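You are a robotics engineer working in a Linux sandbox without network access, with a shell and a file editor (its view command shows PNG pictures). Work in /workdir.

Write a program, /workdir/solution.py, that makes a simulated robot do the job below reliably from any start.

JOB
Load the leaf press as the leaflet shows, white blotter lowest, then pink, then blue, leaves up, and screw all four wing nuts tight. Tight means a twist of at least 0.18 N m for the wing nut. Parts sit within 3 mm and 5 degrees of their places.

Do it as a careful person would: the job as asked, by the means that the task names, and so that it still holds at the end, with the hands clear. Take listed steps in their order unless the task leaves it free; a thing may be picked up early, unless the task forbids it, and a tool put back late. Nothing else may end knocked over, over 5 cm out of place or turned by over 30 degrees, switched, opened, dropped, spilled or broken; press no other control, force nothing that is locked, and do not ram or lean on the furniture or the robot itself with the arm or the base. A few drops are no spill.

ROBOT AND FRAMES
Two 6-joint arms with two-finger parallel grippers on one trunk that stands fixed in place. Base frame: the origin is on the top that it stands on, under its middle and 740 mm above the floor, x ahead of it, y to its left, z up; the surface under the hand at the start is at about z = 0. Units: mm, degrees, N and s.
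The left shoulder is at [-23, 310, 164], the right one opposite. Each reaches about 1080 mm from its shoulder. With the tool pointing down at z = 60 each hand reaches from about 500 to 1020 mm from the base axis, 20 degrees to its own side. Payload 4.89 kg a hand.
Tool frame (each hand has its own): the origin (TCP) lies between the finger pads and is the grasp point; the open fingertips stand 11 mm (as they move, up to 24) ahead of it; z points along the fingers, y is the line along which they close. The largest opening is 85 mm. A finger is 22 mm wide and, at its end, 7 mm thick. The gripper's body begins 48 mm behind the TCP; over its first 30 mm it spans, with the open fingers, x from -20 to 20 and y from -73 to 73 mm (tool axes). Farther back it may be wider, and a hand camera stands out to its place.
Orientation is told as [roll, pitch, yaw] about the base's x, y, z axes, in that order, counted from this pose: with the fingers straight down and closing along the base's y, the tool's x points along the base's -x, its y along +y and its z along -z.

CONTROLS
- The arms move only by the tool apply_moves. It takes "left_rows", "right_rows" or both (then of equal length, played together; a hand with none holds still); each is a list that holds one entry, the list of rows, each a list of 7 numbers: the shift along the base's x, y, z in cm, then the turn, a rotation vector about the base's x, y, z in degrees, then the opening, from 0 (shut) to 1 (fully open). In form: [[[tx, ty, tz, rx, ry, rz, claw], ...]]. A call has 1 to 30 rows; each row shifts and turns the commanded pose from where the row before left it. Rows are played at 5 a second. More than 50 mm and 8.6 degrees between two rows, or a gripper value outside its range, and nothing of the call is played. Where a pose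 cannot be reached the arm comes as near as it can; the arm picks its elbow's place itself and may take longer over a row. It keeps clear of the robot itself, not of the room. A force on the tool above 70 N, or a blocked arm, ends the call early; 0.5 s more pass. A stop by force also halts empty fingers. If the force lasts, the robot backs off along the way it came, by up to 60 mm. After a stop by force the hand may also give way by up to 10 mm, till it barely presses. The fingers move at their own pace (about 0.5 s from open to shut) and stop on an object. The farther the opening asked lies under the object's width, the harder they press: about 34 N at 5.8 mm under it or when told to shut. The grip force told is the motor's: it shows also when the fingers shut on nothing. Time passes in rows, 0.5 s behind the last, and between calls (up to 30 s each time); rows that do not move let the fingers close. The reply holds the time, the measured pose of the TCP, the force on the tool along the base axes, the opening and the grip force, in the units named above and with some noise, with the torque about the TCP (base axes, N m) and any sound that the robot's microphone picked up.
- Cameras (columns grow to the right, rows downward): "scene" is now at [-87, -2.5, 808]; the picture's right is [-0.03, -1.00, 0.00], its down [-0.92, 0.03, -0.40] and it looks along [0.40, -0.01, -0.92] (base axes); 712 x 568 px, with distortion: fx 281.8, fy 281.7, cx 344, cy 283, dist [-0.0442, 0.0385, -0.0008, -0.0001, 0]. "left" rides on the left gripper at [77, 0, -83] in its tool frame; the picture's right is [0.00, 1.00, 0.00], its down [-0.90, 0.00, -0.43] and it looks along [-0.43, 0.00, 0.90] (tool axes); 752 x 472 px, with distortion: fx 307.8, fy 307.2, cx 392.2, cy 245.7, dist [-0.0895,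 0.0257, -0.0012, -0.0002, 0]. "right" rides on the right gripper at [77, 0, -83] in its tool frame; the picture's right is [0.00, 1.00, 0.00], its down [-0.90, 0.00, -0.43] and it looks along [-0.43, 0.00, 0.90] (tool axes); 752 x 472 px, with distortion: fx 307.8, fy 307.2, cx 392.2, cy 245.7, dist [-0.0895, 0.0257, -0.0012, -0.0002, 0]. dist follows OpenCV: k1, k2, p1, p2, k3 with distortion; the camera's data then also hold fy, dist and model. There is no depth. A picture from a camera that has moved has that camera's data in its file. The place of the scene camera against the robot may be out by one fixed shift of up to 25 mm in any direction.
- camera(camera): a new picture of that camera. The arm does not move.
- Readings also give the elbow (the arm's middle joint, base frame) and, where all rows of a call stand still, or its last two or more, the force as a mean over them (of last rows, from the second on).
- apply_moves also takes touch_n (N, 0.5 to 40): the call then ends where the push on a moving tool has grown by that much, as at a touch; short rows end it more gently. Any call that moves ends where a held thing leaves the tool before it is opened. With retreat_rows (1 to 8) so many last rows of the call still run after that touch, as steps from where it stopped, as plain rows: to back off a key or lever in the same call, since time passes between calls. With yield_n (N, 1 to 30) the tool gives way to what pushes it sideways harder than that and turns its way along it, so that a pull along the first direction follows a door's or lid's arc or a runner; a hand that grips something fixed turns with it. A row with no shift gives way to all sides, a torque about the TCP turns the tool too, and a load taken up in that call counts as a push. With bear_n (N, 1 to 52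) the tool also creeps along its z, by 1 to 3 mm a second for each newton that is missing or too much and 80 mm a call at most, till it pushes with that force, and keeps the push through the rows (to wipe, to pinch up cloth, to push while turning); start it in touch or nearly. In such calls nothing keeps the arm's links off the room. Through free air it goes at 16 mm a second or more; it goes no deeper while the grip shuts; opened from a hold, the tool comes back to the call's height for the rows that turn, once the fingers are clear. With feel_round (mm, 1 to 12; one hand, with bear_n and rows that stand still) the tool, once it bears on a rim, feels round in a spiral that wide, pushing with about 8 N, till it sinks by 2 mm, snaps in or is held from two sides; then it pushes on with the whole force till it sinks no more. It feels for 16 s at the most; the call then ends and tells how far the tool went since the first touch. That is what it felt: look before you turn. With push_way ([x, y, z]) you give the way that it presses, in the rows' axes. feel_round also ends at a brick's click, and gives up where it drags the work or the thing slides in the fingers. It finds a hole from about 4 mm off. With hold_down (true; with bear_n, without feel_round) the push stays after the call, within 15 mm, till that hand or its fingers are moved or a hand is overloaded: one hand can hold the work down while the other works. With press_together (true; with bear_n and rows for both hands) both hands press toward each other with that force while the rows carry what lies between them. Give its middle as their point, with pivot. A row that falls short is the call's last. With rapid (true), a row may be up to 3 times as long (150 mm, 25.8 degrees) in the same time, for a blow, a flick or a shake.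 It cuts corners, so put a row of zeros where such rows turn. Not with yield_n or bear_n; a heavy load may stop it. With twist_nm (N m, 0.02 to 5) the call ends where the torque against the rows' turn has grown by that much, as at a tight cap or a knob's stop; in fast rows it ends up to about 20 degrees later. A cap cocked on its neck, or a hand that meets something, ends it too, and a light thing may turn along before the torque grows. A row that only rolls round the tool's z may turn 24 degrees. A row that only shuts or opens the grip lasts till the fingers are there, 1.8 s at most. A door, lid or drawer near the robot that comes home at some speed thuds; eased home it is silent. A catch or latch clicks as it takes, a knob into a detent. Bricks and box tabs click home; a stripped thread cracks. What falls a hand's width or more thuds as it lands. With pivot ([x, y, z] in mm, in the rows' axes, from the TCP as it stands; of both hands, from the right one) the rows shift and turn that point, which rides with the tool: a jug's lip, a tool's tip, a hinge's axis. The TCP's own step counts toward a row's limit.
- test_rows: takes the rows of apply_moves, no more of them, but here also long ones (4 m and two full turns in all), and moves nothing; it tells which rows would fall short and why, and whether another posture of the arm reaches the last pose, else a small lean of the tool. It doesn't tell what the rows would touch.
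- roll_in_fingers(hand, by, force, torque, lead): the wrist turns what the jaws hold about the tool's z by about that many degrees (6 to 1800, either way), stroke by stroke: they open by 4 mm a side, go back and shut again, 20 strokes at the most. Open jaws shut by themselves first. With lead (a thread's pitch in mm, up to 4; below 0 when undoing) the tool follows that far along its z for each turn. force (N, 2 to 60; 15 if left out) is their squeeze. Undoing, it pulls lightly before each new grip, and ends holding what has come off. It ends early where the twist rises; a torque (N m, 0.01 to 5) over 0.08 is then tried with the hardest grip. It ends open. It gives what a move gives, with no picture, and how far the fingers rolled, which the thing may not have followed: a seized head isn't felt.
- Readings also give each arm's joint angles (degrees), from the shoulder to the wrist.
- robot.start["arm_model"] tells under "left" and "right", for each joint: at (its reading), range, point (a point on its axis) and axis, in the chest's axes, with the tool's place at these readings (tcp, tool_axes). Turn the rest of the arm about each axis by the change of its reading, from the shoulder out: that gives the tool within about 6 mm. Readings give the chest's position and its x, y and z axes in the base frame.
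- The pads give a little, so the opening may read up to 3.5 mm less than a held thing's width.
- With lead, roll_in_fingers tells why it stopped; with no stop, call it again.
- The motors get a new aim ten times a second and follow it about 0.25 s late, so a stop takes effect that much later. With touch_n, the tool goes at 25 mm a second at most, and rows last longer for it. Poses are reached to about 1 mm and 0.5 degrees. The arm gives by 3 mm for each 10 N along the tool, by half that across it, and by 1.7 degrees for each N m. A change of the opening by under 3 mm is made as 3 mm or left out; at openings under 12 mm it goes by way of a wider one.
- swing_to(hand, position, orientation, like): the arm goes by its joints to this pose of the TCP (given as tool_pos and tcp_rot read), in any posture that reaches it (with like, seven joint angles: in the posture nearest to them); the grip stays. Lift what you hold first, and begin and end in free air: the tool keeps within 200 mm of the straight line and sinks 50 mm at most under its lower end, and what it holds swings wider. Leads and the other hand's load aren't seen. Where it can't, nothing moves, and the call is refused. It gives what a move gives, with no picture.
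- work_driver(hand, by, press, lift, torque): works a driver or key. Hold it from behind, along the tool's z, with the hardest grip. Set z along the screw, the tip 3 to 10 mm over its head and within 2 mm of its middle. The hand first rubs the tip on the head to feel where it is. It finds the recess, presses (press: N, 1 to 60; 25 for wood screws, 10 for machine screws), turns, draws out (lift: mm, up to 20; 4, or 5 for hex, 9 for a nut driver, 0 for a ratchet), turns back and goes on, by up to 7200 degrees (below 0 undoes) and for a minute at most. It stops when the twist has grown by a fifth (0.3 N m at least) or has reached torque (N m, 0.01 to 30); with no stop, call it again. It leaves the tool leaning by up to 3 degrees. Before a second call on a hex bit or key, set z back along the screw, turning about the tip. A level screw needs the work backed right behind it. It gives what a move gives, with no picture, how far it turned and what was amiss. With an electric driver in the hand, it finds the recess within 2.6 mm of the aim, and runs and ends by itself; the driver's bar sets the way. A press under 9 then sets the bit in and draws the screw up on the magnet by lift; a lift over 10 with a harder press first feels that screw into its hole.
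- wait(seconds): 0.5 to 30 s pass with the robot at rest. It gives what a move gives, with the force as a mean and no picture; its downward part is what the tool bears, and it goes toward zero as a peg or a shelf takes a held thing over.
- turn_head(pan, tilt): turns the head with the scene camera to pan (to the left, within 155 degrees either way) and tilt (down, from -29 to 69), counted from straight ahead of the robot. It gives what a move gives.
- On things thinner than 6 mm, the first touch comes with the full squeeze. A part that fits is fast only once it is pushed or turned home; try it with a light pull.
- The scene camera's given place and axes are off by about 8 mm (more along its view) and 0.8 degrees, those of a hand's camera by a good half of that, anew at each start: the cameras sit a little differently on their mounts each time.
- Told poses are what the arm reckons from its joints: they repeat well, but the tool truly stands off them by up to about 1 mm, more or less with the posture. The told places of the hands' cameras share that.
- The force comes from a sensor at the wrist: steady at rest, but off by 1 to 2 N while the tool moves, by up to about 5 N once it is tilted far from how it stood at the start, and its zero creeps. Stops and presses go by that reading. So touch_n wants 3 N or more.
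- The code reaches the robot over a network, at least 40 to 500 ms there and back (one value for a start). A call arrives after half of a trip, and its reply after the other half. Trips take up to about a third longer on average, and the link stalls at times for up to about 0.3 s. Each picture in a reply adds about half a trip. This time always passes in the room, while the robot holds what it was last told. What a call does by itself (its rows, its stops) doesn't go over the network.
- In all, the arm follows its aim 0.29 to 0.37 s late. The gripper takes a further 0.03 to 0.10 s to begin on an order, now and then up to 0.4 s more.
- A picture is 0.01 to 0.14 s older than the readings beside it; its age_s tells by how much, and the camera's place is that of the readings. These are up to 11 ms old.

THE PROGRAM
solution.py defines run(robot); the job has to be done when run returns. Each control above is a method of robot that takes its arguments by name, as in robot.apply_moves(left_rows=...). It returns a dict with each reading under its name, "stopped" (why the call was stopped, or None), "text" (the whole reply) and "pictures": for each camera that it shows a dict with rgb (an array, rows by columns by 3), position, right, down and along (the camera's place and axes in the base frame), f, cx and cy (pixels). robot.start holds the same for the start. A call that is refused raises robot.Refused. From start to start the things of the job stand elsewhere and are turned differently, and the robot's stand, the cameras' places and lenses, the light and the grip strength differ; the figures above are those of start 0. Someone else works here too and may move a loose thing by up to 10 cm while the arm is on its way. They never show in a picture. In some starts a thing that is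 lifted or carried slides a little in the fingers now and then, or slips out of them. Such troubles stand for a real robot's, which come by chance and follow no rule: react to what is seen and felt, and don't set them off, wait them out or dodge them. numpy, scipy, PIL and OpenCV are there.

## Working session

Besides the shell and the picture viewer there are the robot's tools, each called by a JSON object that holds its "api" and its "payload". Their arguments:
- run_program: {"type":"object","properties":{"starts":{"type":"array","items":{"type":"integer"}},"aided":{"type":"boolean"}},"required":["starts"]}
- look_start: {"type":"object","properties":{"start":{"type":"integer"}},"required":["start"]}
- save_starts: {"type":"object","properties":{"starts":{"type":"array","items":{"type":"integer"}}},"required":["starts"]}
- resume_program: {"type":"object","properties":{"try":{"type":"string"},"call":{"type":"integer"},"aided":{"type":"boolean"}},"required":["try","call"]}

Start 0 reads:
clock: 0.0
left_tool_pos: [471.2, -57.2, 260.6]
left_tcp_rot: [0.0, 0.0, 0.0]
left_wrist_force: [0.0, 0.0, 0.0]
left_wrist_torque: [0.0, 0.0, 0.0]
left_grip_width: 85.1
left_grip_force: 0.0
left_joint angles: [37.0, 17.7, 0.0, 82.0, 99.7, 90.0, 36.9]
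left_elbow: [158.8, 337.0, 569.0]
right_tool_pos: [446.7, -537.6, 253.2]
right_tcp_rot: [0.0, 0.0, 0.0]
right_wrist_force: [0.0, 0.0, 0.0]
right_wrist_torque: [0.0, 0.0, 0.0]
right_grip_width: 85.1
right_grip_force: 0.1
right_joint angles: [-36.3, -13.9, 0.0, 115.9, 102.0, 90.0, -36.3]
right_elbow: [-18.2, -353.9, 577.1]
chest position: [-0.0, -0.0, 164.1]
chest axes: [[1.0, 0.0, 0.0], [0.0, 1.0, 0.0], [0.0, 0.0, 1.0]]
head pan, tilt: [-1.9, 66.4]
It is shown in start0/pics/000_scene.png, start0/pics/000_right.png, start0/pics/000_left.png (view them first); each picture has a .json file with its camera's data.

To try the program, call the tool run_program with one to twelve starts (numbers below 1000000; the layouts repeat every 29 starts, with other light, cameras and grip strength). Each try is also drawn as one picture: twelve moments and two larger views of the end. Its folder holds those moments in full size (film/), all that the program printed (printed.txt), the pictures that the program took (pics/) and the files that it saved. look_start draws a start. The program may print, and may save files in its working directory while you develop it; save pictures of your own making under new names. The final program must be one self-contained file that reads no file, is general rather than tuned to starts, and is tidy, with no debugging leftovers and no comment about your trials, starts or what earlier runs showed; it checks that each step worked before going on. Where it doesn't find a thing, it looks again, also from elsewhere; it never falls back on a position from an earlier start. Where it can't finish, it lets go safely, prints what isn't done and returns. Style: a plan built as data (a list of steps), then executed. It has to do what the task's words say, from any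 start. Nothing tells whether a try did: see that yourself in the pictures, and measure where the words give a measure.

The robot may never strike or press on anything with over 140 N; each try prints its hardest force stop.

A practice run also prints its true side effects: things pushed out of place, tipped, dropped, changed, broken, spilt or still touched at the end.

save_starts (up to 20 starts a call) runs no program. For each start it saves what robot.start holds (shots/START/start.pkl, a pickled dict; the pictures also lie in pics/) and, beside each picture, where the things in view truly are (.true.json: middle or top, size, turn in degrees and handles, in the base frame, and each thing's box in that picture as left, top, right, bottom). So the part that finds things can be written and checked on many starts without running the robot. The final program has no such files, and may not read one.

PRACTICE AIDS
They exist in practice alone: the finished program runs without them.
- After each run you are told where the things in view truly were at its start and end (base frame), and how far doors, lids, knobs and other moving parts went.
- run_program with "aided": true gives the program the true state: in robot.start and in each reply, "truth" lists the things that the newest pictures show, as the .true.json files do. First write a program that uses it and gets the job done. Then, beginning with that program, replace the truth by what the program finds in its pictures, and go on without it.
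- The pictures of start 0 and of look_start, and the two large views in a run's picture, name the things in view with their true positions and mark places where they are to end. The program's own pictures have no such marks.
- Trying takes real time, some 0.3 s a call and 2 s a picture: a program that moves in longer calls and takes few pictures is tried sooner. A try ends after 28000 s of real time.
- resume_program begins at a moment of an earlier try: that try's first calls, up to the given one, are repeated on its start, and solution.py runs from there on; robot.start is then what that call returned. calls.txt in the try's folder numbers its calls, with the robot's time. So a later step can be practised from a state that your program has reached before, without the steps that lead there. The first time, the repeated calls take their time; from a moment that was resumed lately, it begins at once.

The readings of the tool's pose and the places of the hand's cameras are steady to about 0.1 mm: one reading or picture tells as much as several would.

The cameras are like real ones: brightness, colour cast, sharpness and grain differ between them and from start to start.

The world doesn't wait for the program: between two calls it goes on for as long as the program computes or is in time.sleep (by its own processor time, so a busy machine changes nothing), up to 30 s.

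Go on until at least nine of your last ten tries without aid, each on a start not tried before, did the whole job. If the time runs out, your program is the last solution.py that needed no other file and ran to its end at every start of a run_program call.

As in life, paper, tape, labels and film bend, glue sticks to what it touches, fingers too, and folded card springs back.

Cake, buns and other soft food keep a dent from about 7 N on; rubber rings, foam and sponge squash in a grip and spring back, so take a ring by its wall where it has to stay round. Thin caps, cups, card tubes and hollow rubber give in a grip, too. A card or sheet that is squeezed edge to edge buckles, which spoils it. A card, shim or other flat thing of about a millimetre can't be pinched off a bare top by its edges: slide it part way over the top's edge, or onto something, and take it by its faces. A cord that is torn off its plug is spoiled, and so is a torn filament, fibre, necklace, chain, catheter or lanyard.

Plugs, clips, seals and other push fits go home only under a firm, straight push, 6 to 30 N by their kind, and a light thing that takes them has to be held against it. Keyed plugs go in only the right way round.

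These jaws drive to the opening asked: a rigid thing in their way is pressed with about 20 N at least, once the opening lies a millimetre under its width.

```bash
cd /workdir; ls -laR . | head -50; for f in start0/pics/*.json; do echo $f; cat $f; echo; done; python3 -c "import cv2, numpy, scipy; print(cv2.__version__, numpy.__version__, scipy.__version__)"; nproc; free -g
```

```text
.:
total 16
drwxr-xr-x  4 agent agent 4096 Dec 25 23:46 .
drwxr-xr-x 22 root  root  4096 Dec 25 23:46 ..
drwxr-xr-x  2 agent agent 4096 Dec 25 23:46 pics
drwxr-xr-x  3 agent agent 4096 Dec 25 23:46 start0

./pics:
total 8
drwxr-xr-x 2 agent agent 4096 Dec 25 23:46 .
drwxr-xr-x 4 agent agent 4096 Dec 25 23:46 ..

./start0:
total 12
drwxr-xr-x 3 agent agent 4096 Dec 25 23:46 .
drwxr-xr-x 4 agent agent 4096 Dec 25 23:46 ..
drwxr-xr-x 2 agent agent 4096 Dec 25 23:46 pics

./start0/pics:
total 1472
drwxr-xr-x 2 agent agent   4096 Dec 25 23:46 .
drwxr-xr-x 3 agent agent   4096 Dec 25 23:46 ..
-rw-r--r-- 1 agent agent    273 Jan  1  1970 000_left.json
-rw-r--r-- 1 agent agent 407765 Jan  1  1970 000_left.png
-rw-r--r-- 1 agent agent    268 Jan  1  1970 000_right.json
-rw-r--r-- 1 agent agent 511017 Jan  1  1970 000_right.png
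-rw-r--r-- 1 agent agent    275 Jan  1  1970 000_scene.json
-rw-r--r-- 1 agent agent 562040 Jan  1  1970 000_scene.png
start0/pics/000_left.json
{"position": [394.0, -57.4, 343.5], "right": [0.0007, 1.0, -0.0001], "down": [0.9032, -0.0005, 0.4292], "along": [0.4292, -0.0003, -0.9032], "f": 307.8, "cx": 392.2, "cy": 245.7, "fy": 307.2, "dist": [-0.0895, 0.0257, -0.0012, -0.0002, 0], "model": "radial", "age_s": 0.04}
start0/pics/000_right.json
{"position": [369.5, -537.4, 336.0], "right": [-0.0002, 1.0, 0.0], "down": [0.9033, 0.0002, 0.429], "along": [0.429, 0.0001, -0.9033], "f": 307.8, "cx": 392.2, "cy": 245.7, "fy": 307.2, "dist": [-0.0895, 0.0257, -0.0012, -0.0002, 0], "model": "radial", "age_s": 0.029}
start0/pics/000_scene.json
{"position": [-87.0, -2.5, 808.0], "right": [-0.0335, -0.9994, 0.0], "down": [-0.9159, 0.0307, -0.4002], "along": [0.3999, -0.0134, -0.9164], "f": 281.8, "cx": 344.0, "cy": 283.0, "fy": 281.7, "dist": [-0.0442, 0.0385, -0.0008, -0.0001, 0], "model": "radial", "age_s": 0.035}
4.12.0 2.3.5 1.16.1
2
               total        used        free      shared  buff/cache   available
Mem:               3           0           3           0           0           3
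Swap:              0           0           0
```

View /workdir/start0/pics/000_scene.png

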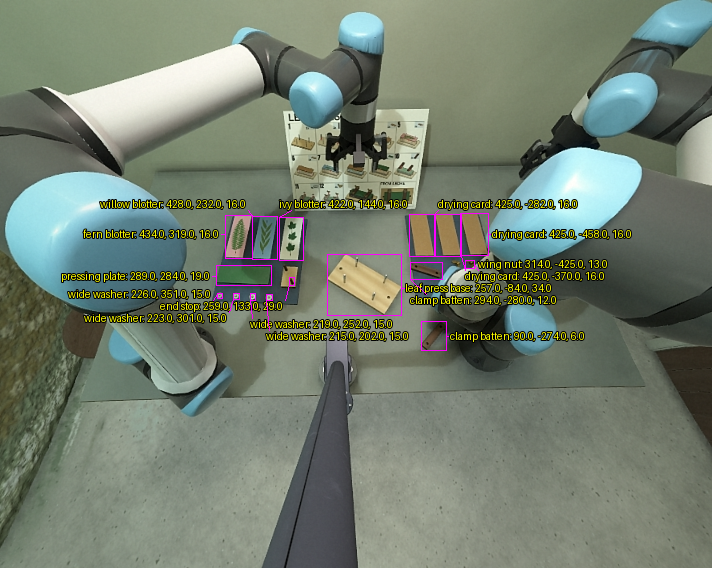

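View /workdir/start0/pics/000_left.png

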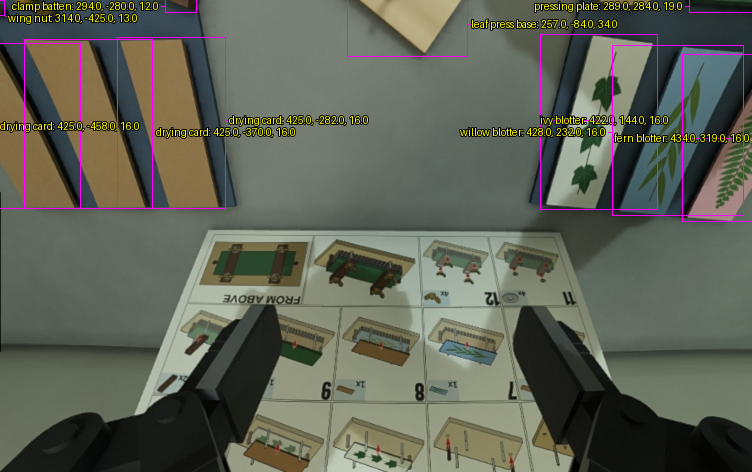

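View /workdir/start0/pics/000_right.png

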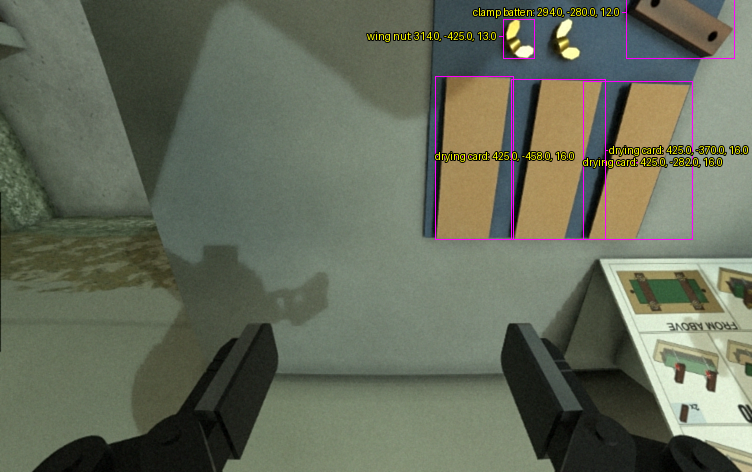

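{"api": "save_starts", "payload": {"starts": [0,1,2,3,4,5,6,7,8,9,10,11,12,13,14]}}

```text
shots/0: start.pkl, pics/000_scene.true.json, pics/000_right.true.json, pics/000_left.true.json
shots/1: start.pkl, pics/000_scene.true.json, pics/000_right.true.json, pics/000_left.true.json
shots/2: start.pkl, pics/000_scene.true.json, pics/000_right.true.json, pics/000_left.true.json
shots/3: start.pkl, pics/000_scene.true.json, pics/000_right.true.json, pics/000_left.true.json
shots/4: start.pkl, pics/000_scene.true.json, pics/000_right.true.json, pics/000_left.true.json
shots/5: start.pkl, pics/000_scene.true.json, pics/000_right.true.json, pics/000_left.true.json
shots/6: start.pkl, pics/000_scene.true.json, pics/000_right.true.json, pics/000_left.true.json
shots/7: start.pkl, pics/000_scene.true.json, pics/000_right.true.json, pics/000_left.true.json
shots/8: start.pkl, pics/000_scene.true.json, pics/000_right.true.json, pics/000_left.true.json
shots/9: start.pkl, pics/000_scene.true.json, pics/000_right.true.json, pics/000_left.true.json
shots/10: start.pkl, pics/000_scene.true.json, pics/000_right.true.json, pics/000_left.true.json
shots/11: start.pkl, pics/000_scene.true.json, pics/000_right.true.json, pics/000_left.true.json
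shots/12: start.pkl, pics/000_scene.true.json, pics/000_right.true.json, pics/000_left.true.json
shots/13: start.pkl, pics/000_scene.true.json, pics/000_right.true.json, pics/000_left.true.json
shots/14: start.pkl, pics/000_scene.true.json, pics/000_right.true.json, pics/000_left.true.json
```

{"api": "look_start", "payload": {"start": 1}}

```text
clock: 0.0
left_tool_pos: [352.1, 895.8, 300.7]
left_tcp_rot: [0.0, 0.0, 0.0]
left_wrist_force: [0.0, 0.0, 0.0]
left_wrist_torque: [0.0, 0.0, 0.0]
left_grip_width: 85.3
left_grip_force: 0.1
left_joint angles: [-72.4, 7.1, 0.0, 89.2, 96.3, 90.0, -72.4]
left_elbow: [82.9, 468.0, 586.0]
right_tool_pos: [473.5, 33.5, 314.1]
right_tcp_rot: [0.0, 0.0, 0.0]
right_wrist_force: [0.0, 0.0, 0.0]
right_wrist_torque: [0.0, 0.0, 0.0]
right_grip_width: 85.3
right_grip_force: 0.1
right_joint angles: [35.0, 14.6, 0.0, 78.2, 92.8, 90.0, 35.0]
right_elbow: [143.9, -352.9, 575.1]
chest position: [0.1, 0.1, 164.1]
chest axes: [[1.0, 0.0, 0.0], [0.0, 1.0, 0.0], [0.0, 0.0, 1.0]]
head pan, tilt: [27.0, 66.1]
pictures: runs/002_start1/pics/000_scene.png, runs/002_start1/pics/000_right.png, runs/002_start1/pics/000_left.png
```

```bash
cd /workdir; ls shots/0 shots/0/pics; cat shots/0/pics/000_scene.true.json; echo; python3 -c "
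import pickle
d=pickle.load(open('shots/0/start.pkl','rb'))
for k,v in d.items():
    if k=='pictures':
        for c,p in v.items(): print(c,{a:(b if a!='rgb' else b.shape) for a,b in p.items()})
    else: print(k,repr(v))
"
```

```text
shots/0:
pics
start.pkl

shots/0/pics:
000_left.json
000_left.png
000_left.true.json
000_right.json
000_right.png
000_right.true.json
000_scene.json
000_scene.png
000_scene.true.json
{"time_s": 0.0, "things": [{"name": "leaf press base", "centre": [257.0, -84.0, 34.0], "size": [204.0, 104.0, 68.0], "yaw": 55.0, "tilt": 0, "foot_top_z": [0.0, 68.0], "box": [327, 254, 401, 315]}, {"name": "end stop", "centre": [259.0, 133.0, 29.0], "size": [8.0, 8.0, 44.0], "yaw": -94.0, "tilt": 0, "foot_top_z": [7.0, 51.0], "box": [289, 277, 294, 285]}, {"name": "ivy blotter", "centre": [422.0, 144.0, 16.0], "size": [161.0, 58.0, 3.0], "yaw": -4.0, "tilt": 0, "foot_top_z": [14.0, 17.0], "box": [279, 217, 303, 260]}, {"name": "drying card", "centre": [425.0, -458.0, 16.0], "size": [161.0, 58.0, 4.0], "yaw": 0.0, "tilt": 0, "foot_top_z": [14.0, 18.0], "box": [460, 213, 488, 255]}, {"name": "fern blotter", "centre": [434.0, 319.0, 16.0], "size": [161.0, 58.0, 3.0], "yaw": -4.0, "tilt": 0, "foot_top_z": [14.0, 17.0], "box": [225, 215, 252, 258]}, {"name": "drying card", "centre": [425.0, -282.0, 16.0], "size": [161.0, 58.0, 4.0], "yaw": 0.0, "tilt": 0, "foot_top_z": [14.0, 18.0], "box": [409, 214, 434, 256]}, {"name": "willow blotter", "centre": [428.0, 232.0, 16.0], "size": [161.0, 58.0, 3.0], "yaw": -4.0, "tilt": 0, "foot_top_z": [14.0, 17.0], "box": [252, 216, 277, 259]}, {"name": "drying card", "centre": [425.0, -370.0, 16.0], "size": [161.0, 58.0, 4.0], "yaw": 0.0, "tilt": 0, "foot_top_z": [14.0, 18.0], "box": [435, 214, 461, 256]}, {"name": "pressing plate",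 "centre": [289.0, 284.0, 19.0], "size": [161.0, 58.0, 9.0], "yaw": -94.0, "tilt": 0, "foot_top_z": [14.0, 23.0], "box": [216, 265, 271, 285]}, {"name": "clamp batten", "centre": [294.0, -280.0, 12.0], "size": [92.0, 22.0, 12.0], "yaw": -112.0, "tilt": 0, "foot_top_z": [6.0, 18.0], "box": [410, 262, 442, 279]}, {"name": "clamp batten", "centre": [90.0, -274.0, 6.0], "size": [92.0, 22.0, 12.0], "yaw": 136.0, "tilt": 0, "foot_top_z": [0.0, 12.0], "box": [421, 321, 446, 350]}, {"name": "wide washer", "centre": [226.0, 351.0, 15.0], "size": [18.0, 18.0, 2.0], "yaw": -94.0, "tilt": 0, "foot_top_z": [14.0, 16.0], "box": [217, 293, 222, 298]}, {"name": "wide washer", "centre": [223.0, 301.0, 15.0], "size": [18.0, 18.0, 2.0], "yaw": -94.0, "tilt": 0, "foot_top_z": [14.0, 16.0], "box": [233, 293, 239, 299]}, {"name": "wide washer", "centre": [219.0, 252.0, 15.0], "size": [18.0, 18.0, 2.0], "yaw": -94.0, "tilt": 0, "foot_top_z": [14.0, 16.0], "box": [250, 293, 255, 300]}, {"name": "wide washer", "centre": [215.0, 202.0, 15.0], "size": [18.0, 18.0, 2.0], "yaw": -94.0, "tilt": 0, "foot_top_z": [14.0, 16.0], "box": [266, 294, 272, 300]}, {"name": "wing nut", "centre": [314.0, -425.0, 13.0], "size": [32.0, 13.0, 18.0], "yaw": -143.0, "tilt": 90, "foot_top_z": [6.0, 19.0], "box": [465, 260, 474, 268]}]}
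stopped None
text 'clock: 0.0\nleft_tool_pos: [471.2, -57.2, 260.6]\nleft_tcp_rot: [0.0, 0.0, 0.0]\nleft_wrist_force: [0.0, 0.0, 0.0]\nleft_wrist_torque: [0.0, 0.0, 0.0]\nleft_grip_width: 85.1\nleft_grip_force: 0.0\nleft_joint angles: [37.0, 17.7, 0.0, 82.0, 99.7, 90.0, 36.9]\nleft_elbow: [158.8, 337.0, 569.0]\nright_tool_pos: [446.7, -537.6, 253.2]\nright_tcp_rot: [0.0, 0.0, 0.0]\nright_wrist_force: [0.0, 0.0, 0.0]\nright_wrist_torque: [0.0, 0.0, 0.0]\nright_grip_width: 85.1\nright_grip_force: 0.1\nright_joint angles: [-36.3, -13.9, 0.0, 115.9, 102.0, 90.0, -36.3]\nright_elbow: [-18.2, -353.9, 577.1]\nchest position: [-0.0, -0.0, 164.1]\nchest axes: [[1.0, 0.0, 0.0], [0.0, 1.0, 0.0], [0.0, 0.0, 1.0]]\nhead pan, tilt: [-1.9, 66.4]'
clock 0.0
left_tool_pos [471.2, -57.2, 260.6]
left_tcp_rot [0.0, 0.0, 0.0]
left_wrist_force [0.0, 0.0, 0.0]
left_wrist_torque [0.0, 0.0, 0.0]
left_grip_width 85.1
left_grip_force 0.0
left_joint angles [37.0, 17.7, 0.0, 82.0, 99.7, 90.0, 36.9]
left_elbow [158.8, 337.0, 569.0]
right_tool_pos [446.7, -537.6, 253.2]
right_tcp_rot [0.0, 0.0, 0.0]
right_wrist_force [0.0, 0.0, 0.0]
right_wrist_torque [0.0, 0.0, 0.0]
right_grip_width 85.1
right_grip_force 0.1
right_joint angles [-36.3, -13.9, 0.0, 115.9, 102.0, 90.0, -36.3]
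right_elbow [-18.2, -353.9, 577.1]
chest position [-0.0, -0.0, 164.1]
chest axes [[1.0, 0.0, 0.0], [0.0, 1.0, 0.0], [0.0, 0.0, 1.0]]
head pan, tilt [-1.9, 66.4]
scene {'position': array([-87. ,  -2.5, 808. ]), 'right': array([-0.0335, -0.9994,  0.    ]), 'down': array([-0.9159,  0.0307, -0.4002]), 'along': array([ 0.3999, -0.0134, -0.9164]), 'f': 281.8, 'cx': 344.0, 'cy': 283.0, 'fy': 281.7, 'dist': array([-0.0442,  0.0385, -0.0008, -0.0001,  0.    ]), 'model': 'radial', 'age_s': 0.035, 'rgb': (568, 712, 3)}
right {'position': array([ 369.5, -537.4,  336. ]), 'right': array([-2.e-04,  1.e+00,  0.e+00]), 'down': array([9.033e-01, 2.000e-04, 4.290e-01]), 'along': array([ 4.290e-01,  1.000e-04, -9.033e-01]), 'f': 307.8, 'cx': 392.2, 'cy': 245.7, 'fy': 307.2, 'dist': array([-0.0895,  0.0257, -0.0012, -0.0002,  0.    ]), 'model': 'radial', 'age_s': 0.029, 'rgb': (472, 752, 3)}
left {'position': array([394. , -57.4, 343.5]), 'right': array([ 7.e-04,  1.e+00, -1.e-04]), 'down': array([ 9.032e-01, -5.000e-04,  4.292e-01]), 'along': array([ 4.292e-01, -3.000e-04, -9.032e-01]), 'f': 307.8, 'cx': 392.2, 'cy': 245.7, 'fy': 307.2, 'dist': array([-0.0895,  0.0257, -0.0012, -0.0002,  0.    ]), 'model': 'radial', 'age_s': 0.04, 'rgb': (472, 752, 3)}
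arm_model {'left': {'at': [36.97, 17.71, 0.0, 82.0, 99.72, 90.0, 36.94], 'range': [[-170.0, 170.0], [-95.0, 112.0], [0.0, 0.0], [2.0, 164.0], [-66.0, 273.0], [-170.0, 170.0], [-175.0, 175.0]], 'point': [[60.0, 420.0, 0.0], [-23.0, 309.7, 0.0], [-23.0, 309.7, 0.0], [159.1, 336.7, 404.9], [467.8, 104.3, 338.8], [391.4, 2.8, 338.8], [471.3, -57.3, 238.8]], 'axis': [[0.0, 0.0, -1.0], [0.6014, 0.799, 0.0], [0.0, 0.0, 0.0], [0.6014, 0.799, 0.0], [-0.6014, -0.799, 0.0], [0.799, -0.6014, 0.0002], [-0.0001, 0.0001, 1.0]], 'slides': [False, False, False, False, False, False, False], 'tcp': [471.3, -57.3, 96.8], 'tool_axes': [[-1.0, 0.0006, -0.0001], [0.0006, 1.0, -0.0001], [0.0001, -0.0001, -1.0]]}, 'right': {'at': [-36.27, -13.91, 0.0, 115.9, 102.01, 90.02, -36.28], 'range': [[-170.0, 170.0], [-95.0, 112.0], [0.0, 0.0], [2.0, 164.0], [-66.0, 273.0], [-170.0, 170.0], [-175.0, 175.0]], 'point': [[60.0, -420.0, 0.0], [141.6, -308.7, 0.0], [141.6, -308.7, 0.0], [-18.3, -353.9, 412.6], [290.9, -580.7, 331.1], [366.0, -478.3, 331.1], [446.7, -537.5, 231.2]], 'axis': [[0.0, 0.0, 1.0], [0.5915, 0.8063, 0.0], [0.0, 0.0, 0.0], [0.5915, 0.8063, 0.0], [-0.5915, -0.8063, 0.0], [-0.8063, 0.5915, -0.0003], [0.0, -0.0005, -1.0]], 'slides': [False, False, False, False, False, False, False], 'tcp': [446.7, -537.6, 89.1], 'tool_axes': [[-1.0, -0.0002, 0.0], [-0.0002, 1.0, -0.0005], [0.0, -0.0005, -1.0]]}}
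```

View /workdir/runs/002_start1/pics/000_scene.png

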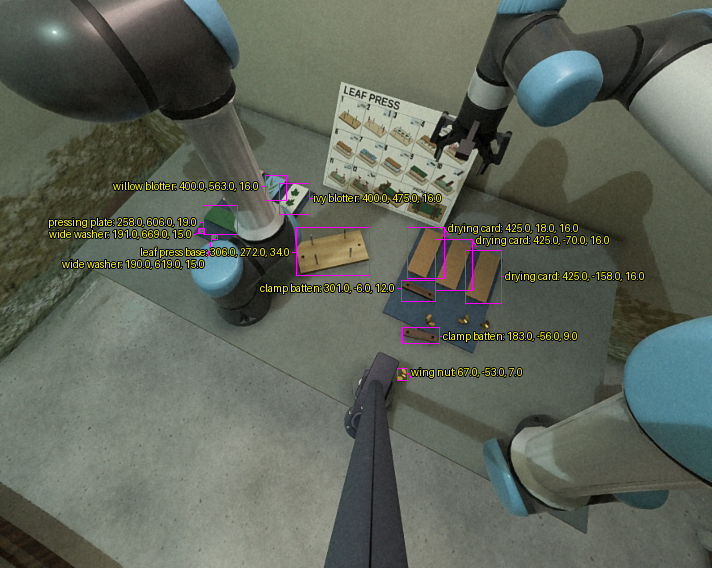

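{"api": "save_starts", "payload": {"starts": [15,16,17,18,19,20,21,22,23,24,25,26,27,28]}}

```text
shots/15: start.pkl, pics/000_scene.true.json, pics/000_right.true.json, pics/000_left.true.json
shots/16: start.pkl, pics/000_scene.true.json, pics/000_right.true.json, pics/000_left.true.json
shots/17: start.pkl, pics/000_scene.true.json, pics/000_right.true.json, pics/000_left.true.json
shots/18: start.pkl, pics/000_scene.true.json, pics/000_right.true.json, pics/000_left.true.json
shots/19: start.pkl, pics/000_scene.true.json, pics/000_right.true.json, pics/000_left.true.json
shots/20: start.pkl, pics/000_scene.true.json, pics/000_right.true.json, pics/000_left.true.json
shots/21: start.pkl, pics/000_scene.true.json, pics/000_right.true.json, pics/000_left.true.json
shots/22: start.pkl, pics/000_scene.true.json, pics/000_right.true.json, pics/000_left.true.json
shots/23: start.pkl, pics/000_scene.true.json, pics/000_right.true.json, pics/000_left.true.json
shots/24: start.pkl, pics/000_scene.true.json, pics/000_right.true.json, pics/000_left.true.json
shots/25: start.pkl, pics/000_scene.true.json, pics/000_right.true.json, pics/000_left.true.json
shots/26: start.pkl, pics/000_scene.true.json, pics/000_right.true.json, pics/000_left.true.json
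shots/27: start.pkl, pics/000_scene.true.json, pics/000_right.true.json, pics/000_left.true.json
shots/28: start.pkl, pics/000_scene.true.json, pics/000_right.true.json, pics/000_left.true.json
```

```bash
cd /workdir; mkdir -p dev view; cat > dev/ov.py <<'E'
import json,glob,pickle,numpy as np,cv2
for s in range(29):
    d=pickle.load(open(f'shots/{s}/start.pkl','rb'))
    seen={}
    for c in ['scene','left','right']:
        for t in json.load(open(f'shots/{s}/pics/000_{c}.true.json'))['things']:
            seen[(t['name'],tuple(t['centre']))]=t
    print('==',s,d['left_tool_pos'],d['right_tool_pos'],d['head pan, tilt'])
    for k in sorted(seen):
        t=seen[k]; print('   ',t['name'],t['centre'],t['size'],t['yaw'],t['tilt'],t['foot_top_z'])
ims=[cv2.imread(f'shots/{s}/pics/000_scene.png') for s in range(29)]
ims+= [ims[0]*0]*7
for k in range(5):
    g=np.vstack([np.hstack(ims[k*6+r*3:k*6+r*3+3]) for r in range(2)])
    cv2.imwrite(f'view/ov{k}.png',g)
E
python3 dev/ov.py > view/ov.txt; head -130 view/ov.txt
```

```text
== 0 [471.2, -57.2, 260.6] [446.7, -537.6, 253.2] [-1.9, 66.4]
    clamp batten [90.0, -274.0, 6.0] [92.0, 22.0, 12.0] 136.0 0 [0.0, 12.0]
    clamp batten [294.0, -280.0, 12.0] [92.0, 22.0, 12.0] -112.0 0 [6.0, 18.0]
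    drying card [425.0, -458.0, 16.0] [161.0, 58.0, 4.0] 0.0 0 [14.0, 18.0]
    drying card [425.0, -370.0, 16.0] [161.0, 58.0, 4.0] 0.0 0 [14.0, 18.0]
    drying card [425.0, -282.0, 16.0] [161.0, 58.0, 4.0] 0.0 0 [14.0, 18.0]
    end stop [259.0, 133.0, 29.0] [8.0, 8.0, 44.0] -94.0 0 [7.0, 51.0]
    fern blotter [434.0, 319.0, 16.0] [161.0, 58.0, 3.0] -4.0 0 [14.0, 17.0]
    ivy blotter [422.0, 144.0, 16.0] [161.0, 58.0, 3.0] -4.0 0 [14.0, 17.0]
    leaf press base [257.0, -84.0, 34.0] [204.0, 104.0, 68.0] 55.0 0 [0.0, 68.0]
    pressing plate [289.0, 284.0, 19.0] [161.0, 58.0, 9.0] -94.0 0 [14.0, 23.0]
    wide washer [215.0, 202.0, 15.0] [18.0, 18.0, 2.0] -94.0 0 [14.0, 16.0]
    wide washer [219.0, 252.0, 15.0] [18.0, 18.0, 2.0] -94.0 0 [14.0, 16.0]
    wide washer [223.0, 301.0, 15.0] [18.0, 18.0, 2.0] -94.0 0 [14.0, 16.0]
    wide washer [226.0, 351.0, 15.0] [18.0, 18.0, 2.0] -94.0 0 [14.0, 16.0]
    willow blotter [428.0, 232.0, 16.0] [161.0, 58.0, 3.0] -4.0 0 [14.0, 17.0]
    wing nut [314.0, -425.0, 13.0] [32.0, 13.0, 18.0] -143.0 90 [6.0, 19.0]
== 1 [352.1, 895.8, 300.7] [473.5, 33.5, 314.1] [27.0, 66.1]
    clamp batten [183.0, -56.0, 9.0] [92.0, 22.0, 12.0] 103.0 9 [0.0, 19.0]
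    clamp batten [301.0, -6.0, 12.0] [92.0, 22.0, 12.0] -90.0 0 [6.0, 18.0]
    drying card [425.0, -158.0, 16.0] [161.0, 58.0, 4.0] 0.0 0 [14.0, 18.0]
    drying card [425.0, -70.0, 16.0] [161.0, 58.0, 4.0] 0.0 0 [14.0, 18.0]
    drying card [425.0, 18.0, 16.0] [161.0, 58.0, 4.0] 0.0 0 [14.0, 18.0]
    end stop [282.0, 477.0, 29.0] [8.0, 8.0, 44.0] -90.0 0 [7.0, 51.0]
    fern blotter [401.0, 651.0, 16.0] [161.0, 58.0, 3.0] 0.0 0 [14.0, 17.0]
    ivy blotter [400.0, 475.0, 16.0] [161.0, 58.0, 3.0] 0.0 0 [14.0, 17.0]
    leaf press base [306.0, 272.0, 34.0] [204.0, 104.0, 68.0] 130.0 0 [0.0, 68.0]
    pressing plate [258.0, 606.0, 19.0] [161.0, 58.0, 9.0] -90.0 0 [14.0, 23.0]
    wide washer [190.0, 519.0, 15.0] [18.0, 18.0, 2.0] -90.0 0 [14.0, 16.0]
    wide washer [190.0, 569.0, 15.0] [18.0, 18.0, 2.0] -90.0 0 [14.0, 16.0]
    wide washer [190.0, 619.0, 15.0] [18.0, 18.0, 2.0] -90.0 0 [14.0, 16.0]
    wide washer [191.0, 669.0, 15.0] [18.0, 18.0, 2.0] -90.0 0 [14.0, 16.0]
    willow blotter [400.0, 563.0, 16.0] [161.0, 58.0, 3.0] 0.0 0 [14.0, 17.0]
    wing nut [67.0, -53.0, 7.0] [32.0, 13.0, 18.0] 173.0 90 [0.0, 13.0]
== 2 [560.6, 13.1, 334.8] [512.1, -504.7, 353.0] [-12.4, 64.4]
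    clamp batten [294.0, -466.0, 12.0] [92.0, 22.0, 12.0] -91.0 0 [6.0, 18.0]
    drying card [427.0, -439.0, 16.0] [161.0, 58.0, 4.0] -1.0 0 [14.0, 18.0]
    drying card [427.0, -351.0, 16.0] [161.0, 58.0, 4.0] -1.0 0 [14.0, 18.0]
    drying card [428.0, -263.0, 16.0] [161.0, 58.0, 4.0] -1.0 0 [14.0, 18.0]
    end stop [264.0, 127.0, 29.0] [8.0, 8.0, 44.0] -90.0 0 [7.0, 51.0]
    end stop [308.0, 151.0, 29.0] [8.0, 8.0, 44.0] -90.0 0 [7.0, 51.0]
    fern blotter [425.0, 325.0, 16.0] [161.0, 58.0, 3.0] 0.0 0 [14.0, 17.0]
    ivy blotter [426.0, 149.0, 16.0] [161.0, 58.0, 3.0] 0.0 0 [14.0, 17.0]
    leaf press base [327.0, -71.0, 34.0] [204.0, 104.0, 68.0] -55.0 0 [0.0, 68.0]
    pressing plate [283.0, 279.0, 19.0] [161.0, 58.0, 9.0] -90.0 0 [14.0, 23.0]
    wide washer [215.0, 291.0, 15.0] [18.0, 18.0, 2.0] -90.0 0 [14.0, 16.0]
    wide washer [215.0, 341.0, 15.0] [18.0, 18.0, 2.0] -90.0 0 [14.0, 16.0]
    wide washer [216.0, 191.0, 15.0] [18.0, 18.0, 2.0] -90.0 0 [14.0, 16.0]
    wide washer [216.0, 241.0, 15.0] [18.0, 18.0, 2.0] -90.0 0 [14.0, 16.0]
    willow blotter [426.0, 237.0, 16.0] [161.0, 58.0, 3.0] 0.0 0 [14.0, 17.0]
    wing nut [303.0, -255.0, 13.0] [32.0, 13.0, 18.0] 133.0 90 [6.0, 19.0]
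== 3 [264.3, 904.9, 318.3] [474.6, -20.8, 345.0] [25.0, 58.8]
    clamp batten [124.0, -56.0, 6.0] [92.0, 22.0, 12.0] -83.0 0 [0.0, 12.0]
    clamp batten [268.0, 12.0, 12.0] [92.0, 22.0, 12.0] 175.0 0 [6.0, 18.0]
    drying card [434.0, -66.0, 16.0] [161.0, 58.0, 4.0] 0.0 0 [14.0, 18.0]
    drying card [434.0, 22.0, 16.0] [161.0, 58.0, 4.0] 0.0 0 [14.0, 18.0]
    drying card [435.0, -154.0, 16.0] [161.0, 58.0, 4.0] 0.0 0 [14.0, 18.0]
    end stop [251.0, 449.0, 29.0] [8.0, 8.0, 44.0] -86.0 0 [7.0, 51.0]
    end stop [293.0, 476.0, 29.0] [8.0, 8.0, 44.0] -86.0 0 [7.0, 51.0]
    fern blotter [400.0, 658.0, 16.0] [161.0, 58.0, 3.0] 4.0 0 [14.0, 17.0]
    ivy blotter [411.0, 482.0, 16.0] [161.0, 58.0, 3.0] 4.0 0 [14.0, 17.0]
    leaf press base [346.0, 243.0, 34.0] [204.0, 104.0, 68.0] 87.0 0 [0.0, 68.0]
    pressing plate [261.0, 602.0, 19.0] [161.0, 58.0, 9.0] -86.0 0 [14.0, 23.0]
    wide washer [189.0, 660.0, 15.0] [18.0, 18.0, 2.0] -86.0 0 [14.0, 16.0]
    wide washer [192.0, 611.0, 15.0] [18.0, 18.0, 2.0] -86.0 0 [14.0, 16.0]
    wide washer [196.0, 561.0, 15.0] [18.0, 18.0, 2.0] -86.0 0 [14.0, 16.0]
    wide washer [199.0, 511.0, 15.0] [18.0, 18.0, 2.0] -86.0 0 [14.0, 16.0]
    willow blotter [405.0, 570.0, 16.0] [161.0, 58.0, 3.0] 4.0 0 [14.0, 17.0]
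== 4 [206.2, 926.9, 284.1] [386.9, 38.5, 334.3] [14.3, 61.1]
    clamp batten [224.0, -60.0, 12.0] [92.0, 22.0, 12.0] -178.0 0 [6.0, 18.0]
    clamp batten [301.0, -134.0, 12.0] [92.0, 22.0, 12.0] -90.0 0 [6.0, 18.0]
    drying card [425.0, -158.0, 16.0] [161.0, 58.0, 4.0] 0.0 0 [14.0, 18.0]
    drying card [425.0, -70.0, 16.0] [161.0, 58.0, 4.0] 0.0 0 [14.0, 18.0]
    drying card [425.0, 18.0, 16.0] [161.0, 58.0, 4.0] 0.0 0 [14.0, 18.0]
    end stop [249.0, 420.0, 29.0] [8.0, 8.0, 44.0] -91.0 0 [7.0, 51.0]
    end stop [293.0, 443.0, 29.0] [8.0, 8.0, 44.0] -91.0 0 [7.0, 51.0]
    fern blotter [414.0, 616.0, 16.0] [161.0, 58.0, 3.0] -1.0 0 [14.0, 17.0]
    ivy blotter [411.0, 440.0, 16.0] [161.0, 58.0, 3.0] -1.0 0 [14.0, 17.0]
    leaf press base [194.0, 229.0, 34.0] [204.0, 104.0, 68.0] -134.0 0 [0.0, 68.0]
    pressing plate [271.0, 571.0, 19.0] [161.0, 58.0, 9.0] -91.0 0 [14.0, 23.0]
    wide washer [202.0, 485.0, 15.0] [18.0, 18.0, 2.0] -91.0 0 [14.0, 16.0]
    wide washer [203.0, 535.0, 15.0] [18.0, 18.0, 2.0] -91.0 0 [14.0, 16.0]
    wide washer [203.0, 585.0, 15.0] [18.0, 18.0, 2.0] -91.0 0 [14.0, 16.0]
    wide washer [204.0, 635.0, 15.0] [18.0, 18.0, 2.0] -91.0 0 [14.0, 16.0]
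    willow blotter [413.0, 528.0, 16.0] [161.0, 58.0, 3.0] -1.0 0 [14.0, 17.0]
== 5 [474.2, -14.6, 299.6] [534.4, -543.2, 298.4] [-7.8, 62.8]
    drying card [425.0, -467.0, 16.0] [161.0, 58.0, 4.0] -2.0 0 [14.0, 18.0]
    drying card [428.0, -379.0, 16.0] [161.0, 58.0, 4.0] -2.0 0 [14.0, 18.0]
    drying card [431.0, -291.0, 16.0] [161.0, 58.0, 4.0] -2.0 0 [14.0, 18.0]
    end stop [267.0, 110.0, 29.0] [8.0, 8.0, 44.0] -88.0 0 [7.0, 51.0]
    end stop [310.0, 136.0, 29.0] [8.0, 8.0, 44.0] -88.0 0 [7.0, 51.0]
    fern blotter [420.0, 315.0, 16.0] [161.0, 58.0, 3.0] 2.0 0 [14.0, 17.0]
    ivy blotter [428.0, 139.0, 16.0] [161.0, 58.0, 3.0] 2.0 0 [14.0, 17.0]
    leaf press base [246.0, -87.0, 34.0] [204.0, 104.0, 68.0] -62.0 0 [0.0, 68.0]
    pressing plate [280.0, 263.0, 19.0] [161.0, 58.0, 9.0] -88.0 0 [14.0, 23.0]
    wide washer [210.0, 323.0, 15.0] [18.0, 18.0, 2.0] -88.0 0 [14.0, 16.0]
    wide washer [212.0, 273.0, 15.0] [18.0, 18.0, 2.0] -88.0 0 [14.0, 16.0]
    wide washer [214.0, 223.0, 15.0] [18.0, 18.0, 2.0] -88.0 0 [14.0, 16.0]
    wide washer [216.0, 173.0, 15.0] [18.0, 18.0, 2.0] -88.0 0 [14.0, 16.0]
    willow blotter [424.0, 227.0, 16.0] [161.0, 58.0, 3.0] 2.0 0 [14.0, 17.0]
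    wing nut [252.0, -296.0, 13.0] [32.0, 13.0, 18.0] -174.0 90 [6.0, 19.0]
    wing nut [292.0, -253.0, 13.0] [32.0, 13.0, 18.0] 107.0 90 [6.0, 19.0]
== 6 [211.9, 913.1, 273.0] [389.0, 13.5, 336.1] [19.4, 65.5]
    clamp batten [91.0, -83.0, 6.0] [92.0, 22.0, 12.0] -159.0 0 [0.0, 12.0]
    clamp batten [144.0, -179.0, 6.0] [92.0, 22.0, 12.0] 75.0 0 [0.0, 12.0]
    drying card [425.0, -158.0, 16.0] [161.0, 58.0, 4.0] 0.0 0 [14.0, 18.0]
    drying card [425.0, -70.0, 16.0] [161.0, 58.0, 4.0] 0.0 0 [14.0, 18.0]
    drying card [425.0, 18.0, 16.0] [161.0, 58.0, 4.0] 0.0 0 [14.0, 18.0]
    end stop [257.0, 438.0, 29.0] [8.0, 8.0, 44.0] -92.0 0 [7.0, 51.0]
    end stop [302.0, 460.0, 29.0] [8.0, 8.0, 44.0] -92.0 0 [7.0, 51.0]
    fern blotter [424.0, 631.0, 16.0] [161.0, 58.0, 3.0] -2.0 0 [14.0, 17.0]
    ivy blotter [419.0, 455.0, 16.0] [161.0, 58.0, 3.0] -2.0 0 [14.0, 17.0]
    leaf press base [368.0, 274.0, 34.0] [204.0, 104.0, 68.0] 114.0 0 [0.0, 68.0]
    pressing plate [281.0, 589.0, 19.0] [161.0, 58.0, 9.0] -92.0 0 [14.0, 23.0]
    wide washer [211.0, 504.0, 15.0] [18.0, 18.0, 2.0] -92.0 0 [14.0, 16.0]
    wide washer [212.0, 554.0, 15.0] [18.0, 18.0, 2.0] -92.0 0 [14.0, 16.0]
    wide washer [213.0, 604.0, 15.0] [18.0, 18.0, 2.0] -92.0 0 [14.0, 16.0]
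    wide washer [215.0, 654.0, 15.0] [18.0, 18.0, 2.0] -92.0 0 [14.0, 16.0]
    willow blotter [422.0, 543.0, 16.0] [161.0, 58.0, 3.0] -2.0 0 [14.0, 17.0]
== 7 [241.4, 902.6, 353.1] [472.6, 46.1, 248.9] [32.5, 68.8]
    clamp batten [201.0, -176.0, 12.0] [92.0, 22.0, 12.0] -88.0 0 [6.0, 18.0]
    clamp batten [241.0, -36.0, 12.0] [92.0, 22.0, 12.0] -143.0 0 [6.0, 18.0]
    drying card [425.0, -158.0, 16.0] [161.0, 58.0, 4.0] 0.0 0 [14.0, 18.0]
    drying card [425.0, -70.0, 16.0] [161.0, 58.0, 4.0] 0.0 0 [14.0, 18.0]
    drying card [425.0, 18.0, 16.0] [161.0, 58.0, 4.0] 0.0 0 [14.0, 18.0]
    end stop [247.0, 438.0, 29.0] [8.0, 8.0, 44.0] -88.0 0 [7.0, 51.0]
    end stop [290.0, 463.0, 29.0] [8.0, 8.0, 44.0] -88.0 0 [7.0, 51.0]
    fern blotter [403.0, 641.0, 16.0] [161.0, 58.0, 3.0] 2.0 0 [14.0, 17.0]
    ivy blotter [408.0, 465.0, 16.0] [161.0, 58.0, 3.0] 2.0 0 [14.0, 17.0]
    leaf press base [342.0, 228.0, 34.0] [204.0, 104.0, 68.0] -132.0 0 [0.0, 68.0]
```

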